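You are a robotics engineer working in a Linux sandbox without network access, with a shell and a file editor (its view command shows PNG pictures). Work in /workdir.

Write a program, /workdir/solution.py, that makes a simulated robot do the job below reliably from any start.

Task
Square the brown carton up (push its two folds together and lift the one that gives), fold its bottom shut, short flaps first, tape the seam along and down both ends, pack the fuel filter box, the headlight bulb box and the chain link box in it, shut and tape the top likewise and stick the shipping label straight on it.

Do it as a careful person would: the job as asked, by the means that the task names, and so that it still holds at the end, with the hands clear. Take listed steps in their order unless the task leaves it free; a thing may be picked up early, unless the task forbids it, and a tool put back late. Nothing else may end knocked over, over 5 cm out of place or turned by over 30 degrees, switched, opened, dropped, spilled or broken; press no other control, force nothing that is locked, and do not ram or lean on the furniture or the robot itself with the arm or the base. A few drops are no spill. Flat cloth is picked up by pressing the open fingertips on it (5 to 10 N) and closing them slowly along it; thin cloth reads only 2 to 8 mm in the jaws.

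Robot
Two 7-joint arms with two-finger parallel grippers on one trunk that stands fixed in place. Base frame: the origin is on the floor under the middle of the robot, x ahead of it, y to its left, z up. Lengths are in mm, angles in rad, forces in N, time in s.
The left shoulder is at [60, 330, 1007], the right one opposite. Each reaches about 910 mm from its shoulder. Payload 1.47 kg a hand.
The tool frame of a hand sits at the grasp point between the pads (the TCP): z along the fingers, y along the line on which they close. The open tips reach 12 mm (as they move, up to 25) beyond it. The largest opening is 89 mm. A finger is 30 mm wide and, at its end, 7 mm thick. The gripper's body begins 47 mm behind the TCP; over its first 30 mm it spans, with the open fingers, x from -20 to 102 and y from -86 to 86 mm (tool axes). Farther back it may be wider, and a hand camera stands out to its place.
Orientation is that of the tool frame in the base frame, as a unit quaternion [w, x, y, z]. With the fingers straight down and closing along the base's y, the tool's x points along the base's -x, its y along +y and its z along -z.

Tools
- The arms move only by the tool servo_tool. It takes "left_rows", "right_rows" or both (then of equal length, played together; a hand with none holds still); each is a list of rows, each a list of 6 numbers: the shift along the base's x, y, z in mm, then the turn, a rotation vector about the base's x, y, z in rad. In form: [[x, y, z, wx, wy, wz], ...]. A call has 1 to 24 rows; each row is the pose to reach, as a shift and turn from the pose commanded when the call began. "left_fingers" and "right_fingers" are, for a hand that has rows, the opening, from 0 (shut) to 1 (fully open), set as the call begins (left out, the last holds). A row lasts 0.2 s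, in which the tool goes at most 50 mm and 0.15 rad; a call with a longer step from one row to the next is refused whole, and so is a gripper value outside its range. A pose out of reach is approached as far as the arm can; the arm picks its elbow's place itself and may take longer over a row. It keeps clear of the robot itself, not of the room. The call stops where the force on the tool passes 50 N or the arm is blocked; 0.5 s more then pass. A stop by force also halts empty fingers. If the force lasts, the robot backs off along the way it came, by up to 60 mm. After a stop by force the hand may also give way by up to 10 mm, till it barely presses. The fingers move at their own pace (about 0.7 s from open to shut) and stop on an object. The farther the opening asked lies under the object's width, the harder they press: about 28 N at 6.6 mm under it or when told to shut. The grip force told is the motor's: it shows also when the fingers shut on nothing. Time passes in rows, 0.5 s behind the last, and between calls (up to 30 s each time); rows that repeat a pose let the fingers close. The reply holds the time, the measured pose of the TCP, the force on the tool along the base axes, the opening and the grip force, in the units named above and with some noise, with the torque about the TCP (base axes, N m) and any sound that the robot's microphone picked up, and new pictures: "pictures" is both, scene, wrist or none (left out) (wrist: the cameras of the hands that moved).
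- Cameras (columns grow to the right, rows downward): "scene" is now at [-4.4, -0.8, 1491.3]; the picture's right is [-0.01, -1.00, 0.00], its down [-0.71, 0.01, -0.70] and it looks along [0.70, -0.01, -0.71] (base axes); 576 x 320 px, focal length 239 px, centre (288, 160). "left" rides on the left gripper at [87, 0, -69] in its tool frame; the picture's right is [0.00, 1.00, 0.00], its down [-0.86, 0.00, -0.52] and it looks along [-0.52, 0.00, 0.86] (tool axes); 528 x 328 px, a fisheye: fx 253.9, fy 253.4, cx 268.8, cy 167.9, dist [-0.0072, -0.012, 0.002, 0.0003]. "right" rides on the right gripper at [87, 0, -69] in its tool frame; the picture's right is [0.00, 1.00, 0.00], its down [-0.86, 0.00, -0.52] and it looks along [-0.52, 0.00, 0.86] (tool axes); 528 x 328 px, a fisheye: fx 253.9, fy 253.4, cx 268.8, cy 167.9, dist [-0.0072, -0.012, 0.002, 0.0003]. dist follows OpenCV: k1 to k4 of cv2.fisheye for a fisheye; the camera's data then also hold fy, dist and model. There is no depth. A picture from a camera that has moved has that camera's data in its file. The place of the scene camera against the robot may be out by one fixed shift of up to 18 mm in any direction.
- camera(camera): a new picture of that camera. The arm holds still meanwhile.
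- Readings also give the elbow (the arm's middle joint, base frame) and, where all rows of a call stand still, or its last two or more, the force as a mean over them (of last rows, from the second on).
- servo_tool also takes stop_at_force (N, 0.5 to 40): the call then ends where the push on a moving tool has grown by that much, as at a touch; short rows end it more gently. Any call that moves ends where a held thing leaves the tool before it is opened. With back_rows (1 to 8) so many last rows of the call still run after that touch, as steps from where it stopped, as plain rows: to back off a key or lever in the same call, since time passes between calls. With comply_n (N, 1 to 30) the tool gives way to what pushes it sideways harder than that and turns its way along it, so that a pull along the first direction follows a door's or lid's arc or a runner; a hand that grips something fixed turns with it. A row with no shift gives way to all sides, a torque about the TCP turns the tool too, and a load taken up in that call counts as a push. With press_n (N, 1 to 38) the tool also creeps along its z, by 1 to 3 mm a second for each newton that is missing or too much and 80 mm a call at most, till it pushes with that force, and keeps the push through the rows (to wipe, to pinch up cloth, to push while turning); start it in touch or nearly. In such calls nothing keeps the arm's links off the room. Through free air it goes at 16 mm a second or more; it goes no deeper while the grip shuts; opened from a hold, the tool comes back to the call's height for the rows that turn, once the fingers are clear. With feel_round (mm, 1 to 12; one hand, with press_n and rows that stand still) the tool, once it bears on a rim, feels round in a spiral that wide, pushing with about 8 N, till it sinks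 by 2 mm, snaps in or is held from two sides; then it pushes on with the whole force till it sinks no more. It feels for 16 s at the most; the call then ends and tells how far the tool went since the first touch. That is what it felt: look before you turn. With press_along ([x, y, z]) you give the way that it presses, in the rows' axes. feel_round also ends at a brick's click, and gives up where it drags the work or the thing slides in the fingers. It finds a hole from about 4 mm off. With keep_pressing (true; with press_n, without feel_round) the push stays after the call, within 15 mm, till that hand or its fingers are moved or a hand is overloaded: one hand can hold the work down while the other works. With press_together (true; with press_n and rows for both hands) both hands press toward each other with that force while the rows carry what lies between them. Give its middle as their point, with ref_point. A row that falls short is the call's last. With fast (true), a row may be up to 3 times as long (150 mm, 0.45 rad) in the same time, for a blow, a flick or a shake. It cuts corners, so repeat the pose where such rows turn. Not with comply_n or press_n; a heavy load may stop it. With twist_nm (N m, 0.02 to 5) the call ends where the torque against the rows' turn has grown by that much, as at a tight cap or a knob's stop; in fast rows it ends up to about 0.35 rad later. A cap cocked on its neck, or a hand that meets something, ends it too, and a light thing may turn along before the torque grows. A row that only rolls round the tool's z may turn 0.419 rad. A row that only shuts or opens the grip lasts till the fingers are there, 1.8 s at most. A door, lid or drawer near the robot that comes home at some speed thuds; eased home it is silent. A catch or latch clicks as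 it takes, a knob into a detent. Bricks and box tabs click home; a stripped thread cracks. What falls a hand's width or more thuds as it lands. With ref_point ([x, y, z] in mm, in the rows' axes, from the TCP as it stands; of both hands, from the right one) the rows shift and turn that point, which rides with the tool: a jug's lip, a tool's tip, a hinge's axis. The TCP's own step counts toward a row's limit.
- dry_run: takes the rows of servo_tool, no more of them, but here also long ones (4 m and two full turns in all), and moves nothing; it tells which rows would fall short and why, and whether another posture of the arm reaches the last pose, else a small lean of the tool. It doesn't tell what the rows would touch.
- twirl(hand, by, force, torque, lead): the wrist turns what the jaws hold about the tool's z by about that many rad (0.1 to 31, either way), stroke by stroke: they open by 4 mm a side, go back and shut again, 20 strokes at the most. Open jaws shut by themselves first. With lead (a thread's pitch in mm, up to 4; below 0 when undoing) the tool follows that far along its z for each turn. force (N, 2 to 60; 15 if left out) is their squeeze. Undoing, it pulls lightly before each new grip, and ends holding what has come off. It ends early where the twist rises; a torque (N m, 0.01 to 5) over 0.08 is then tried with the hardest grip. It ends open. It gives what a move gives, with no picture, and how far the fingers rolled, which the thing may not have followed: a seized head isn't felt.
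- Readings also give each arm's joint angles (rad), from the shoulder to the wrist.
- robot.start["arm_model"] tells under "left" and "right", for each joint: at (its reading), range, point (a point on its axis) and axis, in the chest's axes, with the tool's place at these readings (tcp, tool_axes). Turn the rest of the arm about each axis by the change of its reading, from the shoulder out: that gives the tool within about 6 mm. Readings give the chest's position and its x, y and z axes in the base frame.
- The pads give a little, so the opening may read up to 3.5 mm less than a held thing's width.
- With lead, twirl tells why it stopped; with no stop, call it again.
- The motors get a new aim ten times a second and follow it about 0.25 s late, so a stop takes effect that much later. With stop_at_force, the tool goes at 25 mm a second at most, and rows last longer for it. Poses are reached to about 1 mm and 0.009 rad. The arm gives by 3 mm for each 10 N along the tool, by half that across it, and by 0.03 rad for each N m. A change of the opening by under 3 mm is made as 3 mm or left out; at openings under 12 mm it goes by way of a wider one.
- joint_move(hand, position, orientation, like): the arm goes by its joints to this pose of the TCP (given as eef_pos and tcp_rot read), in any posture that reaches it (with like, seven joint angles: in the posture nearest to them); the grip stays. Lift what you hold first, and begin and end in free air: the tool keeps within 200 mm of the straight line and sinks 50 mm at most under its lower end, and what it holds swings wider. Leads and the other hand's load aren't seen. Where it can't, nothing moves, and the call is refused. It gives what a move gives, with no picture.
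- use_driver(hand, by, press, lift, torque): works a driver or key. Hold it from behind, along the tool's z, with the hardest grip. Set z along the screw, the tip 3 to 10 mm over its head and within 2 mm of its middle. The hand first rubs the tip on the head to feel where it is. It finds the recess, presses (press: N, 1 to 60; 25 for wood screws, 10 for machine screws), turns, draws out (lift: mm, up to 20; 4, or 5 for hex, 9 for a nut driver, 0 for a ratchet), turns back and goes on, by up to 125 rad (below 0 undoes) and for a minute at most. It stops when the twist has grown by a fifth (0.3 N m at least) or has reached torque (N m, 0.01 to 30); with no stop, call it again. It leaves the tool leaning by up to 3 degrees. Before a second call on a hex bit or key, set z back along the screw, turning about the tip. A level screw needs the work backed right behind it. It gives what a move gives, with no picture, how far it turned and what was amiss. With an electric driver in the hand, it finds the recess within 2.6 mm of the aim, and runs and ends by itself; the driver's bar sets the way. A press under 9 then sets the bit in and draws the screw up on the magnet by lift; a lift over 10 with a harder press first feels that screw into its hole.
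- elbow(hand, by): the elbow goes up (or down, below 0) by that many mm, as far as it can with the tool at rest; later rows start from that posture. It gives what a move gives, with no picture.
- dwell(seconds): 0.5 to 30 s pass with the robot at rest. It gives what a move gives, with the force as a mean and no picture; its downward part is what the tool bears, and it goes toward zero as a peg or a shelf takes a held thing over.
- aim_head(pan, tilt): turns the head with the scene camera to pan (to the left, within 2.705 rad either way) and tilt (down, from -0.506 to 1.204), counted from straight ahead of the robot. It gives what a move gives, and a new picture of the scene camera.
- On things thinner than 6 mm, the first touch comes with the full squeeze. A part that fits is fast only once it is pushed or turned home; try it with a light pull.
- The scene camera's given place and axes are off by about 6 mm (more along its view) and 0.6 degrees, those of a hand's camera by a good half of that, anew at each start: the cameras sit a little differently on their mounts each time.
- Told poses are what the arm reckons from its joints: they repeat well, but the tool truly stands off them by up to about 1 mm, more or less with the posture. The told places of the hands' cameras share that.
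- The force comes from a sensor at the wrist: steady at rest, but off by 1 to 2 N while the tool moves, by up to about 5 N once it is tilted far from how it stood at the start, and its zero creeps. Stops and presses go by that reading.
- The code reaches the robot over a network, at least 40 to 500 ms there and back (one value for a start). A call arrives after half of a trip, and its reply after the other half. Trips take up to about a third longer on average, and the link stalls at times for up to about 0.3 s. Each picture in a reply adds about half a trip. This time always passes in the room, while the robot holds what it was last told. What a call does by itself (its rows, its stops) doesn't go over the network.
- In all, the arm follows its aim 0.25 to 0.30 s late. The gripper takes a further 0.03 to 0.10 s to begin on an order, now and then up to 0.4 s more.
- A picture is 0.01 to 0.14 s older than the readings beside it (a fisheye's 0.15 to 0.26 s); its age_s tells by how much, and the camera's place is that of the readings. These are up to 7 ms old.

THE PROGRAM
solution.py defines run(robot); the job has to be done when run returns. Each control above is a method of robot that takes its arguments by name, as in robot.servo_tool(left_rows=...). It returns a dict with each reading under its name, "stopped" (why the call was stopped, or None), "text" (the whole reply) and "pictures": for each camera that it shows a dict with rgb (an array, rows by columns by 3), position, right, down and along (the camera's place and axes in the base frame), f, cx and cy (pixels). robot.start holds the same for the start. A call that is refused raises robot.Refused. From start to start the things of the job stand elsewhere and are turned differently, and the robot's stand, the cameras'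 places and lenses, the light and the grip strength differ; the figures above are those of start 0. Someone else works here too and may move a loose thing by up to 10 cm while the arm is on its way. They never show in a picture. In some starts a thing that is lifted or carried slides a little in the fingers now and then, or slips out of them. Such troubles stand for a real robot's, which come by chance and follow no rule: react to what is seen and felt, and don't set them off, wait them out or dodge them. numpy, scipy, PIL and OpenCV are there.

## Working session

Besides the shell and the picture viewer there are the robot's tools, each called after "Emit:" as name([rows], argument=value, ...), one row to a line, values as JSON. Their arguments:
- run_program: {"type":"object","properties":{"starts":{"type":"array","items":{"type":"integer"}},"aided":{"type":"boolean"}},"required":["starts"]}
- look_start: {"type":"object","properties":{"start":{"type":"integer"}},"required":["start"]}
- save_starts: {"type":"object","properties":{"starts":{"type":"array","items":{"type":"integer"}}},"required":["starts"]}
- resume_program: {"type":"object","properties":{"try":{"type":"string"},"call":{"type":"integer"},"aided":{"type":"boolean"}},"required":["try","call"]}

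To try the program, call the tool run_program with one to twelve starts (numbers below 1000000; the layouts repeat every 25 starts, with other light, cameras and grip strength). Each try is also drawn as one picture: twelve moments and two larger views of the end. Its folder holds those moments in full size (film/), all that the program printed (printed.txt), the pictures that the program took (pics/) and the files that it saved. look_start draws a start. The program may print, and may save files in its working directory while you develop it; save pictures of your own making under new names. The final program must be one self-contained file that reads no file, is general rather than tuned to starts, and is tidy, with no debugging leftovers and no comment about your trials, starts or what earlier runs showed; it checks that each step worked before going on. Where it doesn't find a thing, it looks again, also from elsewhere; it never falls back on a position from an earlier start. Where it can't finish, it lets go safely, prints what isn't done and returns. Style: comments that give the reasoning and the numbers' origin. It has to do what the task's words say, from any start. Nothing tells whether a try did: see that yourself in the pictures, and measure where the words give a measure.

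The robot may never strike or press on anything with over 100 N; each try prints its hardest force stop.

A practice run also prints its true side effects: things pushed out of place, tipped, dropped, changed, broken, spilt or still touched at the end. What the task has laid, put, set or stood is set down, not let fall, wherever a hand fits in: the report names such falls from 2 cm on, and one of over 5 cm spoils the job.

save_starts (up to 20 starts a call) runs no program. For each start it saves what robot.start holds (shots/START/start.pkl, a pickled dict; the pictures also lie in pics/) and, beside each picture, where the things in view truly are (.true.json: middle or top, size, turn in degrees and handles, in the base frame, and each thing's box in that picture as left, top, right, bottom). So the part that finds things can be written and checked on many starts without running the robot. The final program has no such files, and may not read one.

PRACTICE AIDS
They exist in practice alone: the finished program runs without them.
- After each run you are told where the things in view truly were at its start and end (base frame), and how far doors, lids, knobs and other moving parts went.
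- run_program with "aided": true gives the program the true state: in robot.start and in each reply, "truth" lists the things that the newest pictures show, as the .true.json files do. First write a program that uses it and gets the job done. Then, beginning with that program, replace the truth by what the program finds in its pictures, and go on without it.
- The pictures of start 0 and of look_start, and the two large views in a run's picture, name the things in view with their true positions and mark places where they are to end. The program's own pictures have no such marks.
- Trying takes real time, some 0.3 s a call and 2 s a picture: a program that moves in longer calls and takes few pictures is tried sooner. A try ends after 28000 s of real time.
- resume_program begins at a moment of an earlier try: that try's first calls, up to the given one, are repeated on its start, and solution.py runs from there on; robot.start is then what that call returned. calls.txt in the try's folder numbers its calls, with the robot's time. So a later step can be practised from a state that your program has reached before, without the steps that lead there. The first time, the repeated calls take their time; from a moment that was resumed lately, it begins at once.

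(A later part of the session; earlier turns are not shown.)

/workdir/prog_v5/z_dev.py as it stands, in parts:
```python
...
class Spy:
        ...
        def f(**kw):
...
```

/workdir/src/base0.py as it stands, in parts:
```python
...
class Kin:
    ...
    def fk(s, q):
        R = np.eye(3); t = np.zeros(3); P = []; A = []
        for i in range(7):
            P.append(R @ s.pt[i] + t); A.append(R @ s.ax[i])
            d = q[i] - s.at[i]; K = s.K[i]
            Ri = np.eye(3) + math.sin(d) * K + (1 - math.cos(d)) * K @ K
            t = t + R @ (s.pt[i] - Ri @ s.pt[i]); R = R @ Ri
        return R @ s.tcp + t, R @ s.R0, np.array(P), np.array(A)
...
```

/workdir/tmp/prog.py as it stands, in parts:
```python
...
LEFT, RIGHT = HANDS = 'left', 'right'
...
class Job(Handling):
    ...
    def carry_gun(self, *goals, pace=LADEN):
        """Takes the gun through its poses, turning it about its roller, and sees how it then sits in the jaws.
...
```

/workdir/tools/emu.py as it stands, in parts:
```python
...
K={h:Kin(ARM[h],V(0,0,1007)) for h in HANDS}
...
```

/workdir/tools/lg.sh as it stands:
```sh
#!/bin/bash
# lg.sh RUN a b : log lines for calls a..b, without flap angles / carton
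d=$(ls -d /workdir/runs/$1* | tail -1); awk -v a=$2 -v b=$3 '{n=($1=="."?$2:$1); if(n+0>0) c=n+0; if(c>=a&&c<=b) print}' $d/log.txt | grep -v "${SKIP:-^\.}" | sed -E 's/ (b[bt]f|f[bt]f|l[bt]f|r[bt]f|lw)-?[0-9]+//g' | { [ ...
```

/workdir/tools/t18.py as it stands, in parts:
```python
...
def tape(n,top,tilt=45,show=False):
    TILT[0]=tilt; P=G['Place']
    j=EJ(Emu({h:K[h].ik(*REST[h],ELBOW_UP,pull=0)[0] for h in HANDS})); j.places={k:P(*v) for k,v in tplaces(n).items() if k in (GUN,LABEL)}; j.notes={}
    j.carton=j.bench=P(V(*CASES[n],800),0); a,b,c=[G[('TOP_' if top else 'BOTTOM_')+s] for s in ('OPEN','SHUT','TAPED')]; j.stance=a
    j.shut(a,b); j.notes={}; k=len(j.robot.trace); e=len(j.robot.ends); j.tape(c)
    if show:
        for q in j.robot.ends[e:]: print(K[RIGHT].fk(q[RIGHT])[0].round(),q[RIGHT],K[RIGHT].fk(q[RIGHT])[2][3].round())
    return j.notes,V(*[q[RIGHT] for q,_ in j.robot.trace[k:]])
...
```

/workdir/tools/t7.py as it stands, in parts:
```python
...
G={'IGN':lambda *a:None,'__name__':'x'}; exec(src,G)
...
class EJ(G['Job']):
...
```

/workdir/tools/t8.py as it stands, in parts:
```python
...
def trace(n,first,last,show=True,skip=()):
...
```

```bash
cd /workdir/tools; for r in 058 059; do grep -h "snap" ../runs/$r*/log.txt | awk '{print ($1=="."?$3:$2)}' | sort | uniq -c; grep -h -c "roll_tape" ../runs/$r*/log.txt | tr '\n' ' '; done; sed -n 5,28p emu.py; python3 - <<'EOF'
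from t18 import *
def cg(s,*a,**k):
    k0=len(s.robot.trace); G['Job'].carry_gun(s,*a,**k); cg.n+=1
    if cg.n in (2,3):
        for t in s.robot.trace[k0::3]: q=t[0][RIGHT]; f=K[RIGHT].fk(q); print(f[0].round(),q,f[2][3].round(),round(t[1]))
cg.n=0; EJ.carry_gun=cg; tape(7,1,54)
EOF
```

```text
     19 lift_gun_off:1467
      1 roll_tape:1459
     20 roll_to:1440
      1 tape:1408
4 4 4 4 0 4 4 4 0 4 4 2      24 carry_gun:1459
     23 roll_to:1489
4 4 4 4 4 0 4 4 4 4 7 4 np.set_printoptions(precision=1,suppress=True,linewidth=200)
K={h:Kin(ARM[h],V(0,0,1007)) for h in HANDS}
PAR=dict(pull=0.0,w=np.ones(7),q0=V(0,-.3,0,1.9,0,1.4,0),mask=np.ones(7))
def step(h,q,p,R):
    k=K[h]; W=np.diag(1/PAR['w'])
    for it in range(12):
        p1,R1,P,A=k.fk(q); e=np.r_[(p-p1)/300,logR(R@R1.T)]
        if it and norm(e)<1e-3: break
        J=np.vstack([np.cross(A,p1-P).T/300,A.T]); Ji=W@J.T@np.linalg.inv(J@W@J.T+1e-3*np.eye(6))
        dq=Ji@e
        lim=((q<=k.rng[:,0]+.051)&(dq<0))|((q>=k.rng[:,1]-.051)&(dq>0))
        if lim.any(): J[:,lim]=0; dq=J.T@np.linalg.solve(J@J.T+1e-3*np.eye(6),e)
        if it==0: dq+=PAR['pull']*(np.eye(7)-Ji@J)@((PAR['q0']-q)*PAR['mask'])
        q=np.clip(q+dq*min(1,.3/(abs(dq).max()+1e-9)),k.rng[:,0]+.05,k.rng[:,1]-.05)
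    return q,norm(e)*300
class Emu:
    class Refused(Exception): pass
    def __init__(s,q,cmd=None):
        s.q={h:V(*q[h]) for h in HANDS}; s.cmd=dict(cmd) if cmd else {h:K[h].fk(s.q[h])[:2] for h in HANDS}; s.trace=[]; s.ends=[]; s.gap={h:89 for h in HANDS}; s.start=s.rep()
    def rep(s):
        d={'stopped':None,'text':''}
        for h in HANDS: d.update({h+'_eef_pos':s.cmd[h][0],h+'_tcp_rot':R2q(s.cmd[h][1]),h+'_force':np.zeros(3),h+'_finger_gap':s.gap[h],h+'_joint angles':s.q[h]})
        return d
    def dwell(s,**k): return s.rep()
[ 568. -557. 1011.] [ 1.76 -0.68 -1.8   1.51 -0.61  1.48 -2.03] [ 146. -509. 1228.] 0
[ 575. -533. 1024.] [ 1.64 -0.62 -1.66  1.66 -0.67  1.34 -2.17] [ 124. -501. 1242.] 0
[ 575. -505. 1035.] [ 1.46 -0.6  -1.47  1.84 -0.73  1.19 -2.29] [  94. -496. 1252.] 0
[ 569. -478. 1044.] [ 1.29 -0.65 -1.28  2.01 -0.85  1.07 -2.39] [  63. -502. 1250.] 0
[ 557. -451. 1050.] [ 1.17 -0.75 -1.13  2.17 -0.98  0.96 -2.49] [  32. -516. 1237.] 0
[ 540. -426. 1053.] [ 1.07 -0.87 -1.04  2.33 -1.11  0.87 -2.62] [   1. -533. 1217.] 0
[ 570. -442. 1044.] [ 1.12 -0.65 -1.09  2.28 -1.3   0.84 -2.57] [  33. -493. 1255.] 0
[ 600. -461. 1020.] [ 1.23 -0.38 -1.25  2.24 -1.51  0.77 -2.44] [  76. -435. 1285.] 0
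[ 610. -470. 1007.] [ 1.58  0.18 -1.81  2.25 -1.26  0.33 -2.46] [ 111. -289. 1297.] 0
[ 581. -447. 1039.] [ 2.5   0.23 -2.72  2.36 -0.57  0.31 -3.  ] [  56. -300. 1303.] 0
[ 557. -416. 1044.] [ 2.85  0.32 -3.    2.43 -0.34  0.37 -3.  ] [  22. -311. 1302.] 38
[ 549. -393. 1039.] [ 2.89  0.35 -3.    2.46 -0.16  0.38 -3.  ] [  12. -310. 1300.] 62
```

```bash
cd /workdir/tools; grep -h -B7 -A1 "snap" ../runs/026*/log.txt | cut -c1-200 | tail -12; f=$(grep -l "roll_tape.*snap" ../runs/05[5-8]*/log.txt); echo $f; grep -h -B3 "roll_tape.*snap" $f | sed -E 's/ (b[bt]f|f[bt]f|l[bt]f|r[bt]f|lw)-?[0-9]+//g' | cut -c1-130 | tail -15;  ./lg.sh 062 284 292; grep -n "48\|52" ../src/e16.py | head
```

```text
21 cmd 114.6 2.0 40 roller [ -0.8 119.8   0.8] F [0.1 4.  0.3] M 0.98 None [419.0, -187.0, 924.0]
22 cmd 114.6 -8.0 40 roller [ -0.8 119.7  -9.7] F [-0.4  3.5  0.7] M 1.09 None [419.0, -187.0, 924.0]
23 cmd 114.2 -18.0 40 roller [ -0.5 120.1 -19.4] F [-0.5  3.8  0.2] M 1.00 None [419.0, -187.0, 924.0]
24 cmd 114.0 -28.0 40 roller [ -0.4 120.3 -29.7] F [-0.3  3.6  0.2] M 1.03 None [419.0, -187.0, 924.0]
25 cmd 113.7 -38.0 40 roller [ -1.2 119.7 -39.7] F [-0.5  4.7  0.7] M 1.15 None [419.0, -187.0, 924.0]
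26 cmd 140.0 -10.0 40 roller [  0.2 139.7 -10.2] F [-0.4  0.   0. ] M 0.45 None [419.0, -187.0, 924.0]
27 cmd 180.0 20.0 50 roller [ -0.  179.6  20.4] F [-0.3  0.  -0.2] M 0.38 None [419.0, -187.0, 924.0]
28 cmd 200.0 60.0 60 roller [ -0.7 199.8  59.8] F [-0.2  0.2 -0.1] M 0.32 snap [419.0, -187.0, 924.0]
29 cmd 100.0 160.0 70 roller [ -0.3  99.5 159.8] F [-0.2  0.1 -0.2] M 0.27 None [419.0, -187.0, 924.0]
../runs/058_start132/log.txt
 258 roll_to:1440   l[F -7,1,14] R[539,39,1093|F 1.4,5.1,-3.4|g22]  heard rip 
 259 roll_to:1440   l[F -7,1,14] R[539,39,1081|F 1.0,5.0,-3.3|g22]   
 260 roll_to:1440   l[F -7,1,14] R[540,39,1071|F 1.1,4.5,-3.2|g22]   
 261 roll_tape:1459   l[F -7,1,14] R[540,22,1082|F 1.4,4.1,-3.2|g22]  heard snap 
 284 roll_to:1496   l[F -1,0,15] R[503,16,1102|F 2.3,6.8,-4.5|g22]  
 285 roll_to:1496   l[F -0,0,15] R[503,16,1092|F 2.4,7.0,-4.3|g22]  heard rip 
 286 roll_to:1496   l[F -0,-0,15] R[503,16,1080|F 2.2,6.4,-4.8|g22]   
 287 roll_to:1496   l[F -0,0,14] R[504,16,1070|F 2.1,7.0,-4.5|g22]   
 288 roll_to:1496   l[F -0,-0,14] R[504,16,1061|F 2.3,6.7,-4.0|g22]   
 289 roll_tape:1514   l[F -1,-2,15] R[503,2,1072|F 2.8,8.6,-2.7|g22]  
 290 roll_tape:1514   l[F -1,-4,14] R[501,-13,1086|F 3.0,13.6,0.8|g22]  
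 291 roll_tape:1514   l[F -1,-6,14] R[501,-25,1095|F 2.8,14.8,2.7|g22]  
 292 carry_gun:1466   l[F -1,-6,14] R[504,-16,1119|F 1.7,1.4,-5.2|g22]   
```

```bash
cd /workdir; ls; ls prog tools; wc -l prog/*
```

```text
pics
prog
prog_v1
prog_v2
prog_v3
prog_v4
prog_v5
runs
shots
solution.py
src
start0
tmp
tools
prog:
a_base.py
b_vision.py
c_poses.py
d_arms.py
e_work.py
f_job.py
z_dev.py

tools:
a.py
all.sh
build.py
chroma.py
coll.py
ed1.py
ed2.py
ed3.py
emu.py
ft.py
gunrel.py
ikscan.py
last.sh
lay.py
lg.sh
lint.py
mont.py
pp.py
q.py
qq.py
replay.py
roll.py
seat.py
slides.py
slips.py
sub.py
sum.sh
t1.py
t10.py
t11.py
t12.py
t13.py
t14.py
t15.py
t16.py
t17.py
t18.py
t19.py
t2.py
t20.py
t21.py
t22.py
t3.py
t4.py
t5.py
t6.py
t7.py
t8.py
t9.py
tails.py
tr.py
vis.py
vt.py
  217 prog/a_base.py
  258 prog/b_vision.py
  265 prog/c_poses.py
  168 prog/d_arms.py
  238 prog/e_work.py
  507 prog/f_job.py
   98 prog/z_dev.py
 1751 total
```

```bash
cd /workdir; cat prog/a_base.py prog/c_poses.py
```

```text
"""Erects, tapes, packs and labels a shipping carton with two arms.

The flat carton is opened by its folds into a lying tube and stood bottom up. Its flaps are folded and held by the
left hand while the right one rolls the tape gun over them. Two quarter turns set it on its bottom; it is packed,
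shut and taped in the same way, and labelled. Each step is checked by sight, force or sound, and tried again after
a new look if it failed.

Lengths are in mm, forces in N, angles in degrees. A pose is (position, rotation matrix). The carton's axes are
x across the seam (away from the robot), y along the seam (to the left) and z up, from the middle of its four walls.
"""
import contextlib
import itertools
import math
from collections import namedtuple

import cv2
import numpy as np
from numpy.linalg import norm
from scipy.spatial.transform import Rotation


class Setback(Exception):
    """A step did not come out as planned; it may be tried again after a new look."""


# ================================================================ geometry

def V(*values):
    return np.array(values, float)


X, Y, UP = np.eye(3)


def sind(angle):
    return math.sin(math.radians(angle))


def cosd(angle):
    return math.cos(math.radians(angle))


def wrap(angle):
    return (angle + 180) % 360 - 180


def unit(v):
    return v / norm(v)


def heading(v):
    return math.degrees(math.atan2(v[1], v[0]))


def Ry(angle):
    c, s = cosd(angle), sind(angle)
    return V([c, 0, s], [0, 1, 0], [-s, 0, c])


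def Rz(angle):
    c, s = cosd(angle), sind(angle)
    return V([c, -s, 0], [s, c, 0], [0, 0, 1])


def turn_between(Ra, Rb):
    """The rotation vector (rad) that takes one orientation to another."""
    return Rotation.from_matrix(Rb @ Ra.T).as_rotvec()


def turned(R, rotation_vector):
    return Rotation.from_rotvec(rotation_vector).as_matrix() @ R


def moved(pose, shift):
    return pose[0] + shift, pose[1]


def blend(a, b, part):
    return a[0] + (b[0] - a[0]) * part, turned(a[1], turn_between(a[1], b[1]) * part)


def ori(azimuth, tilt=0, roll=0):
    """Fingers down, then swung by tilt toward the azimuth. With no roll the camera is on that side."""
    return Rz(azimuth) @ Ry(-tilt) @ np.diag([1., -1., -1.]) @ Rz(roll)


def put(point, R, offset):
    """The pose that brings a point of the tool (offset, in tool axes) to a point of the room."""
    return point - R @ V(*offset), R


class Place(namedtuple('Place', 'p yaw')):
    """Where a thing stands: a point on the table and a turn about the vertical."""

    def at(self, x=0, y=0, z=0):
        return self.p + self.vector(x, y, z)

    def vector(self, x, y, z):
        return Rz(self.yaw) @ V(x, y, z)

    def shifted(self, x=0, y=0):
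        return Place(self.at(x, y), self.yaw)

    def raised(self, z):
        return Place(self.at(z=z), self.yaw)


# ================================================================ the robot (from its description and arm model)

LEFT, RIGHT = HANDS = 'left', 'right'
SIDE = {LEFT: 1, RIGHT: -1}
SHOULDER = {LEFT: V(60, 330, 1007), RIGHT: V(60, -330, 1007)}
OPEN = 89
TIP = 24.6                      # the shut fingertips, beyond the TCP
EDGE, FINGER = 15, 7            # half a finger's width, and its thickness
WRIST, WRIST_OFFSET = 247, 76   # the sixth joint lies this far behind and beside the TCP
CAMERA = V(87, 0, -69)
CAMERA_AXES = {'right': Y, 'down': V(-0.856, 0, -0.517), 'along': V(-0.517, 0, 0.856)}


def tip_reach(gap):
    """The fingers swing on links, so their tips stand out less as they open."""
    return float(np.interp(gap, [0, 30, 45, 60, 75, OPEN], [TIP, 25.3, 24, 21.5, 17.7, 12.5]))


def wrist_place(hand, pose):
    """Where the sixth joint comes to lie: off the tool's axis, toward the shoulder."""
    z = pose[1][:, 2]
    back = pose[0] - WRIST * z
    out = back - SHOULDER[hand]
    return back - WRIST_OFFSET * unit(out - z * (out @ z))


def in_reach(hand, pose):
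    """Upper arm and forearm make 649 mm; 625 leaves the elbow a little bent."""
    return norm(wrist_place(hand, pose) - SHOULDER[hand]) < 625


def leaned_into_reach(hand, pose):
    """The pose, tilted about the TCP as far as it takes to bring the wrist within reach."""
    axis = unit(np.cross(pose[0] - SHOULDER[hand], UP))
    leaned = [(pose[0], turned(pose[1], axis * angle)) for angle in np.arange(0, 1, .05)]
    return next((other for other in leaned if in_reach(hand, other)), pose)


def hand_points(pose, gap):
    """Points on the outside of a gripper."""
    tip, half = tip_reach(gap), gap / 2
    finger = [(half + out, tip - back) for out, back in ((0, 0), (FINGER, 0), (8, 30), (16, 45), (34, 58))]
    knuckle = 52 + .8 * half, -38 - .6 * half
    points = [(x, y, z) for x in (-EDGE, 0, EDGE) for y, z in (*finger, knuckle)]
    points += [(x, y, z) for y in (0, 45) for x, z in ((-20, -47), (20, -47), (-38, -80), (38, -80))]  # body
    points += [(102, 20, -58), (72, 20, -75), (-62, 25, -105), (-62, 25, -145)]                 # camera and plug
    points = V(*points)
    return np.vstack([points, points * [1, -1, 1]]) @ pose[1].T + pose[0]


# ================================================================ the things (sizes as measured on them)

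TABLE = 800
BOARD = 3.5
HALF_L, HALF_W = 105, 75            # the carton's inside; its creases lie on the inner faces
SHORT_HINGE, LONG_HINGE = 44, 48    # from the middle to the creases of the short and the long flaps
FLAP = 76
LID = LONG_HINGE + BOARD            # from the middle to a shut end
RIM = LONG_HINGE + FLAP             # from the middle to an open end
FOLD = HALF_L + HALF_W              # from the middle of the flat carton to either fold
LYING = HALF_W + BOARD              # height of the middle when the carton lies on a long wall
LABEL_HEIGHT = 75                   # the 114 x 76 label lies on a stand, with its near end sticking out

FLAT, GUN, LABEL = 'flat carton', 'tape gun', 'label'
Box = namedtuple('Box', 'colour length width height')
BOXES = {'fuel filter box': Box('yellow', 100, 50, 45),
         'headlight bulb box': Box('blue', 85, 45, 40),
         'chain link box': Box('green', 65, 40, 28)}

# The gun lies on its side, with x along its handle toward the nose. It is gripped close to its weight.
GUN_HANDLE = 23                 # its width
GUN_GRIP = V(35, 0, 33)
HUB, HUB_RADIUS = V(130, 27, 52.5), 37.5
ROLLER = V(236, -33, 29.5)
# How the gun sits in the jaws: slid so far toward its nose, and with the hand tilted so much toward it.
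Seat = namedtuple('Seat', 'slide tilt')

# An upright block on the table, with its outline widened and rounded off by a radius.
Block = namedtuple('Block', 'place half_x half_y height radius', defaults=[0])


def blocks_of(name, place):
    """The room that a loose thing takes up."""
    if name in BOXES:
        box = BOXES[name]
        return [Block(place, box.length / 2, box.width / 2, box.height)]
    if name == FLAT:
        return [Block(place, RIM, FOLD, 3 * BOARD)]
    if name == LABEL:       # with the column and the foot of its stand
        return [Block(place.shifted(5), 63, 39, LABEL_HEIGHT + 2), Block(place.shifted(18), 55, 55, 15)]
    return [Block(place.shifted(10), 70, 12, 42),               # the gun's handle,
            Block(place.shifted(130, 28), 0, 0, 58, 56),        # roll
            Block(place.shifted(215, -15), 20, 15, 58, 15)]     # and nose


def clearance(points, blocks):
    """The least distance from the points to the blocks; 0 if one is inside."""
    least = math.inf
    for block in blocks:
        local = (points - block.place.p) @ Rz(block.place.yaw)
        aside = norm(np.maximum(abs(local[:, :2]) - (block.half_x, block.half_y), 0), axis=1) - block.radius
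        least = min(least, np.hypot(np.maximum(aside, 0), np.maximum(local[:, 2] - block.height, 0)).min())
    return least


def footprint(place, half_x, half_y):
    """Points over a rectangle on the table, 26 mm apart at most, so that no box can stand between them."""
    xs, ys = (np.linspace(-h, h, int(h / 13) + 2) for h in (half_x, half_y))
    return (xs[:, None, None] * X + ys[None, :, None] * Y).reshape(-1, 3) @ Rz(place.yaw).T + place.p

# ================================================================ how the hands meet the work

def view_pose(hand, target, distance):
    """A pose whose camera has the target in the part of the picture that the fingers leave free."""
    azimuth = heading(target - SHOULDER[hand]) if hand == LEFT else 0
    aim = V(-sind(19), 0, cosd(19))     # 12 degrees above the picture's middle
    for tilt in range(19, 60, 5):       # straight down where the arm reaches, else aslant
        pose = put(target, ori(azimuth, tilt), CAMERA + aim * distance)
        if in_reach(hand, pose):
            break
    return pose


def pressing(point, azimuth, tilt, gap=0, finger=0):
    """The lower edge of tilted fingertips on a point: the middle of the jaws, or the inner face of one (+1, -1)."""
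    return put(point, ori(azimuth, tilt), (-EDGE, finger * gap / 2, tip_reach(gap)))


def carton_block(place, stance):
    return Block(place, RIM if stance is TUBE else LYING, HALF_L + BOARD, stance.top)


# ---------------------------------------------------------------- the flat carton

STOP = FOLD + 7     # where the left fingers wait for the left fold
APART = 36          # and how far off their fold the right ones start
SLIDE = 100         # the carton is slid right as it opens, so that its overbend (150 cos 45) needs no more room


def swung(flat, end, angle):
    """Pushed sideways near one end (+1 or -1), a sheet turns about a point 80 mm beyond its middle."""
    return Place(flat.at(y=-80 * end), flat.yaw + angle).shifted(y=80 * end)


def swing_pose(flat, end, sense, back=0):
    """Shut fingers against the flap tips near one end, on the side from which they turn the carton in this sense."""
    return put(flat.at(end * sense * (RIM + EDGE - 1 + back), 155 * end, 2.5), ori(0), (0, 0, TIP))


def squaring_poses(flat, angle, squeeze):
    """Both hands at the folds, with the short walls raised by the angle.

    The folds only give if they are pushed at the height of their creases (3.5 and 9.5 mm), so each hand bears with
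    one edge of a tilted fingertip. The right jaws are 25 mm open, so that they straddle their fold as it rises.
    """
    stop = STOP - np.interp(angle, [25, 85], [0, SLIDE])
    left = flat.at(0, stop, np.interp(angle, [25, 85], [BOARD, 15]))
    radius = 2 * HALF_W - squeeze
    right = flat.at(0, stop - 2 * HALF_L - radius * cosd(angle), max(BOARD + radius * sind(angle), 9.5))
    left_tilt, right_tilt = np.interp(angle, [25, 85], [14, 42]), np.interp(angle, [60, 100], [15, 6])
    return {LEFT: put(left, ori(flat.yaw - 90, left_tilt, -90), (0, FINGER, TIP)),
            RIGHT: put(right, ori(flat.yaw + 90, right_tilt, 90), (0, 25 / 2, tip_reach(25)))}


def feeling_poses(flat):
    """Both hands on the table beside the folds, with the right one far enough off for its jaws to open."""
    poses = squaring_poses(flat, 0, -APART)
    return {hand: moved(pose, (TABLE - hand_points(pose, 0)[:, 2].min()) * UP) for hand, pose in poses.items()}


def squared_place(flat):
    return flat.shifted(y=STOP - SLIDE - HALF_L)


# ---------------------------------------------------------------- turning and folding

LEAST_LEAN = 20     # of the right hand at the end of a quarter turn; its camera then stays above the label
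HIGH_GRIP = 15      # how far above its middle the hands hold a carton that comes to stand low
WIDE = 130          # from the middle to fingers that clear the short walls
TIGHT = 100         # and to fingers that hold them: 8 mm of squeeze a side make 10 N


def clamp_poses(point, yaw, lean, half):
    """Shut fingertips against both short walls, half mm to either side of a point.

    The left ones bear with one corner, as a pivot. The right ones bear with a whole edge, which turns the carton
    as they lean.
    """
    axis = Rz(yaw) @ Y
    tilt = 45 - .6 * min(yaw, 0)        # keeps the right wrist from coming too near its shoulder
    return {LEFT: put(point + half * axis, ori(yaw - 90, 42, -70), (EDGE, FINGER, TIP)),
            RIGHT: put(point - half * axis, Rz(yaw) @ Ry(lean) @ ori(90, tilt, 90), (0, -FINGER, TIP))}


def on_flap(middle, inward, angle, radius, aside):
    """A point on the outside of the flap that folds toward inward (carton axes), radius mm from its crease."""
    crease = LONG_HINGE * UP - HALF_W * inward if inward[0] else SHORT_HINGE * UP - HALF_L * inward
    along, outward = cosd(angle) * UP + sind(angle) * inward, sind(angle) * UP - cosd(angle) * inward
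    return middle.at(*crease + radius * along + BOARD * outward + aside * (Y if inward[0] else X))


def left_flap_pose(middle, angle):
    """The end face of the shut left fingers rolls over the flap, from its upper edge to its lower one."""
    upper = angle < 32
    point = on_flap(middle, -Y, angle, np.interp(angle, [32, 90], [68, 56]) - (0 if upper else 2 * EDGE), -12)
    return put(point, ori(middle.yaw - 90, 90 - 32), (EDGE if upper else -EDGE, 0, TIP))


def right_flap_pose(middle, angle):
    """One finger of the open right hand folds this flap, and the other comes down on the left flap.

    Both short flaps are met 12 mm this side of their middle, which leaves the far flap room to come in.
    """
    return pressing(on_flap(middle, Y, angle, HALF_L - OPEN / 2, -12), middle.yaw, 10, OPEN, 1)


def far_flap_pose(middle, angle, above):
    """The edge of the shut left fingers across the far flap's tip, beside the right hand."""
    return put(on_flap(middle, -X, angle, FLAP, 65) + above * UP, ori(middle.yaw - 90, 38, -90), (0, -FINGER, TIP))


def near_flap_pose(middle, angle):
    """One finger of the left hand, 48 mm open, folds the near flap, and the other comes down on the far flap."""
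    return pressing(on_flap(middle, X, angle, HALF_W - 24, 70), middle.yaw - 90, 45, 48, 1)


# ---------------------------------------------------------------- taping

GUN_TILT = 45               # of the hand on the handle; so the wrist has the range for the whole stroke
# The gun is carried aslant, with its nose just over the table. So its weight twists it in the jaws by a quarter less
# than when level, and if it slips out it doesn't fall far, and lands on its usual side.
NOSE_DIP = 40
# The handle's angle above the way along the seam. The gun's plate clears the first wall from 85 degrees on,
# and the last one up to 45.
STEEP_PITCH, LOW_PITCH = 95, 40
# How far the roller gives way (mm per N, carton axes): the arm's give, and the wrist's on a lever of 200 mm.
ROLLER_GIVE = {STEEP_PITCH: V([0, 0, 0], [0, 1.4, 0], [0, 0, .35]),
               LOW_PITCH: V([0, 0, 0], [0, 1.3, -.47], [0, -.47, .55])}
TAPE_HOLDS = -30            # with the roller this far along, a third of the seam is stuck and holds the flaps


def at_pitch(values, pitch):
    """What is known for the steep and the low pitch, for one between them."""
    part = (pitch - LOW_PITCH) / (STEEP_PITCH - LOW_PITCH)
    return part * values[STEEP_PITCH] + (1 - part) * values[LOW_PITCH]


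def gun_grasp(gun, seat):
    """The right hand on the gun where it lies."""
    return gun_hand((gun.at(*ROLLER), Rz(gun.yaw)), seat)


def gun_hand(gun_pose, seat):
    """The hand's pose for a pose of the gun, which is that of its roller."""
    roller, axes = gun_pose
    return roller - axes @ (ROLLER - GUN_GRIP + seat.slide * X), axes @ ori(0, seat.tilt)


def held_gun(pose, seat):
    """The converse of gun_hand."""
    axes = pose[1] @ ori(0, seat.tilt).T
    return pose[0] + axes @ (ROLLER - GUN_GRIP + seat.slide * X), axes


def on_seam(middle, y, z, pitch):
    """The gun upright in the plane of the seam, with its roller at (y, z)."""
    nose = -(cosd(pitch) * Y + sind(pitch) * UP)
    return middle.at(0, y, z), Rz(middle.yaw) @ np.column_stack([nose, np.cross(-X, nose), -X])


def nose_down(gun):
    """The carried gun over a place where it could lie."""
    return gun.at(*ROLLER + 15 * UP), Rz(gun.yaw) @ Ry(NOSE_DIP)


def turned_round(carton):
    """The carried gun beside the carton, swung as far as the wrist turns; from there it is stood upright."""
    return carton.at(0, -200, 45), Rz(110) @ Ry(NOSE_DIP)


def tape_stroke():
    """(roller's middle, surface normal, pitch) in carton axes: 60 mm up the right end, along the seam, 60 mm down.

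    The roller is 12.5 mm in radius and the creases are notched, so it rounds a corner on an arc of 18 mm.
    """
    def point(y, z, slope, pitch):
        normal = sind(slope) * Y + cosd(slope) * UP
        return V(0, y, z) + 18 * normal, normal, pitch
    return ([point(-102, z, -90, STEEP_PITCH) for z in (-10, 0, 12, 24, 36)]
            + [point(-102, 46, slope, np.interp(slope, [-90, 0], [STEEP_PITCH, 85])) for slope in range(-90, 1, 15)]
            + [point(y, 46, 0, np.interp(y, [TAPE_HOLDS, 10, 85], [85, 78, LOW_PITCH])) for y in range(-90, 91, 15)]
            + [point(102, 46, slope, LOW_PITCH) for slope in range(0, 91, 15)]
            + [point(102, z, 90, LOW_PITCH) for z in (40, 32, 22, 11, 0, -10)])


def way_aside(middle):
    """Poses that take the left hand off the seam and down on the near flap, 58 mm from the seam.

    It lies down in the plane of its arm, so that the wrist bends downward, under the right forearm. Then it swings
    and rolls out of the way of the right hand's camera.
    """
    point = middle.at(-58, 0, LID)
    azimuth = heading(point - SHOULDER[LEFT])
    hold = put(point, ori(azimuth + 20, 72, 50), (-EDGE, FINGER, TIP))
    return [*(pressing(point + V(-45, 55, 25), azimuth, tilt) for tilt in (35, 70)), moved(hold, V(-20, 15, 25)), hold]


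# ---------------------------------------------------------------- packing

# In the carton the gripper (147 mm wide round the largest box) fits only on the middle line, so the boxes go end to
# end and on top of each other. The tilt, and the grip off the box's middle, keep camera and plug off the flaps.
Slot = namedtuple('Slot', 'y tilt grip')
SLOTS = Slot(48, 0, 13), Slot(-53, 25, -18)
FLOOR, CEILING = 2 * BOARD, LID + SHORT_HINGE       # the inside of the shut carton, over the table
WIDEST_GAP = 52.5                                   # that the knuckles have room for between the long walls


def box_grasp(box, place, tilt, grip, cant=0):
    """The fingertips 18 mm down the sides of a box, with the camera toward its yaw.

    The hand tilts along the box, grips it so far off its middle, and may cant sideways, away from a neighbour.
    """
    R = Rz(place.yaw + 90) @ Ry(cant) @ ori(-90, tilt)
    return put(place.at(grip, 0, box.height - 18), R, (0, 0, tip_reach(box.width)))


def slot_pose(carton, box, slot, floor):
    """The left hand with a box in or above a slot, its bottom so high.

    An upright hand is out of reach high up, so there it leans back; the box then keeps that much off the wall.
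    """
    place = Place(carton.at(0, slot.y, floor), carton.yaw - 90)
    lean = 0 if slot.tilt else np.interp(floor, [60, 145], [0, 20])
    return box_grasp(box, place.shifted(lean), slot.tilt + lean, slot.grip)


# ---------------------------------------------------------------- labelling

# The left hand lies down and rises here, close in and in the plane of its arm. So its wrist always bends the same
# way: up for taking the label, and down, where it reaches farther, for laying it on.
LEVEL = V(525, 125, 1010), ori(-24, 85, -90)
STEEP = V(525, 125, 1070), ori(-24, 35, -90)


def label_grasp(label, height, tilt, skew):
    """Jaws one above the other, 18 mm over the label's near end and skew degrees off its length."""
    return put(label.at(-39, 0, height), ori(label.yaw + skew, tilt, -90), (0, 0, TIP))


def label_approach(label, skew):
    """The jaws slide over the label, aslant to keep the knuckles off the table.

    They rise before they shut, or they would lever it against its stand.
    """
    return [label_grasp(label.shifted(x), LABEL_HEIGHT + z, 62, skew) for x, z in ((-35, -6), (0, -4), (0, 7))]


def pinch_skew(label, carton):
    """The least skew at which the hand clears the carton on its way to the label, and its wrist isn't over it."""
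    for skew in range(0, -31, -3):
        points = np.vstack([hand_points(pose, 30) for pose in label_approach(label, skew)])
        if label.yaw + skew < 24 and clearance(points, [carton_block(carton, TOP_TAPED)]) > 22:
            break
    return skew


def label_target(carton):
    """Lengthwise on the far top flap, as the carton's leaflet shows it, and 8 mm in from the edge."""
    return Place(carton.at(32), carton.yaw - 90)


def label_pat(label, along, above):
    """The right fingers, 30 mm open, on the label on the carton."""
    return pressing(label.at(along, 0, TOP_TAPED.top + above), label.yaw + 180, 35, 30)
```

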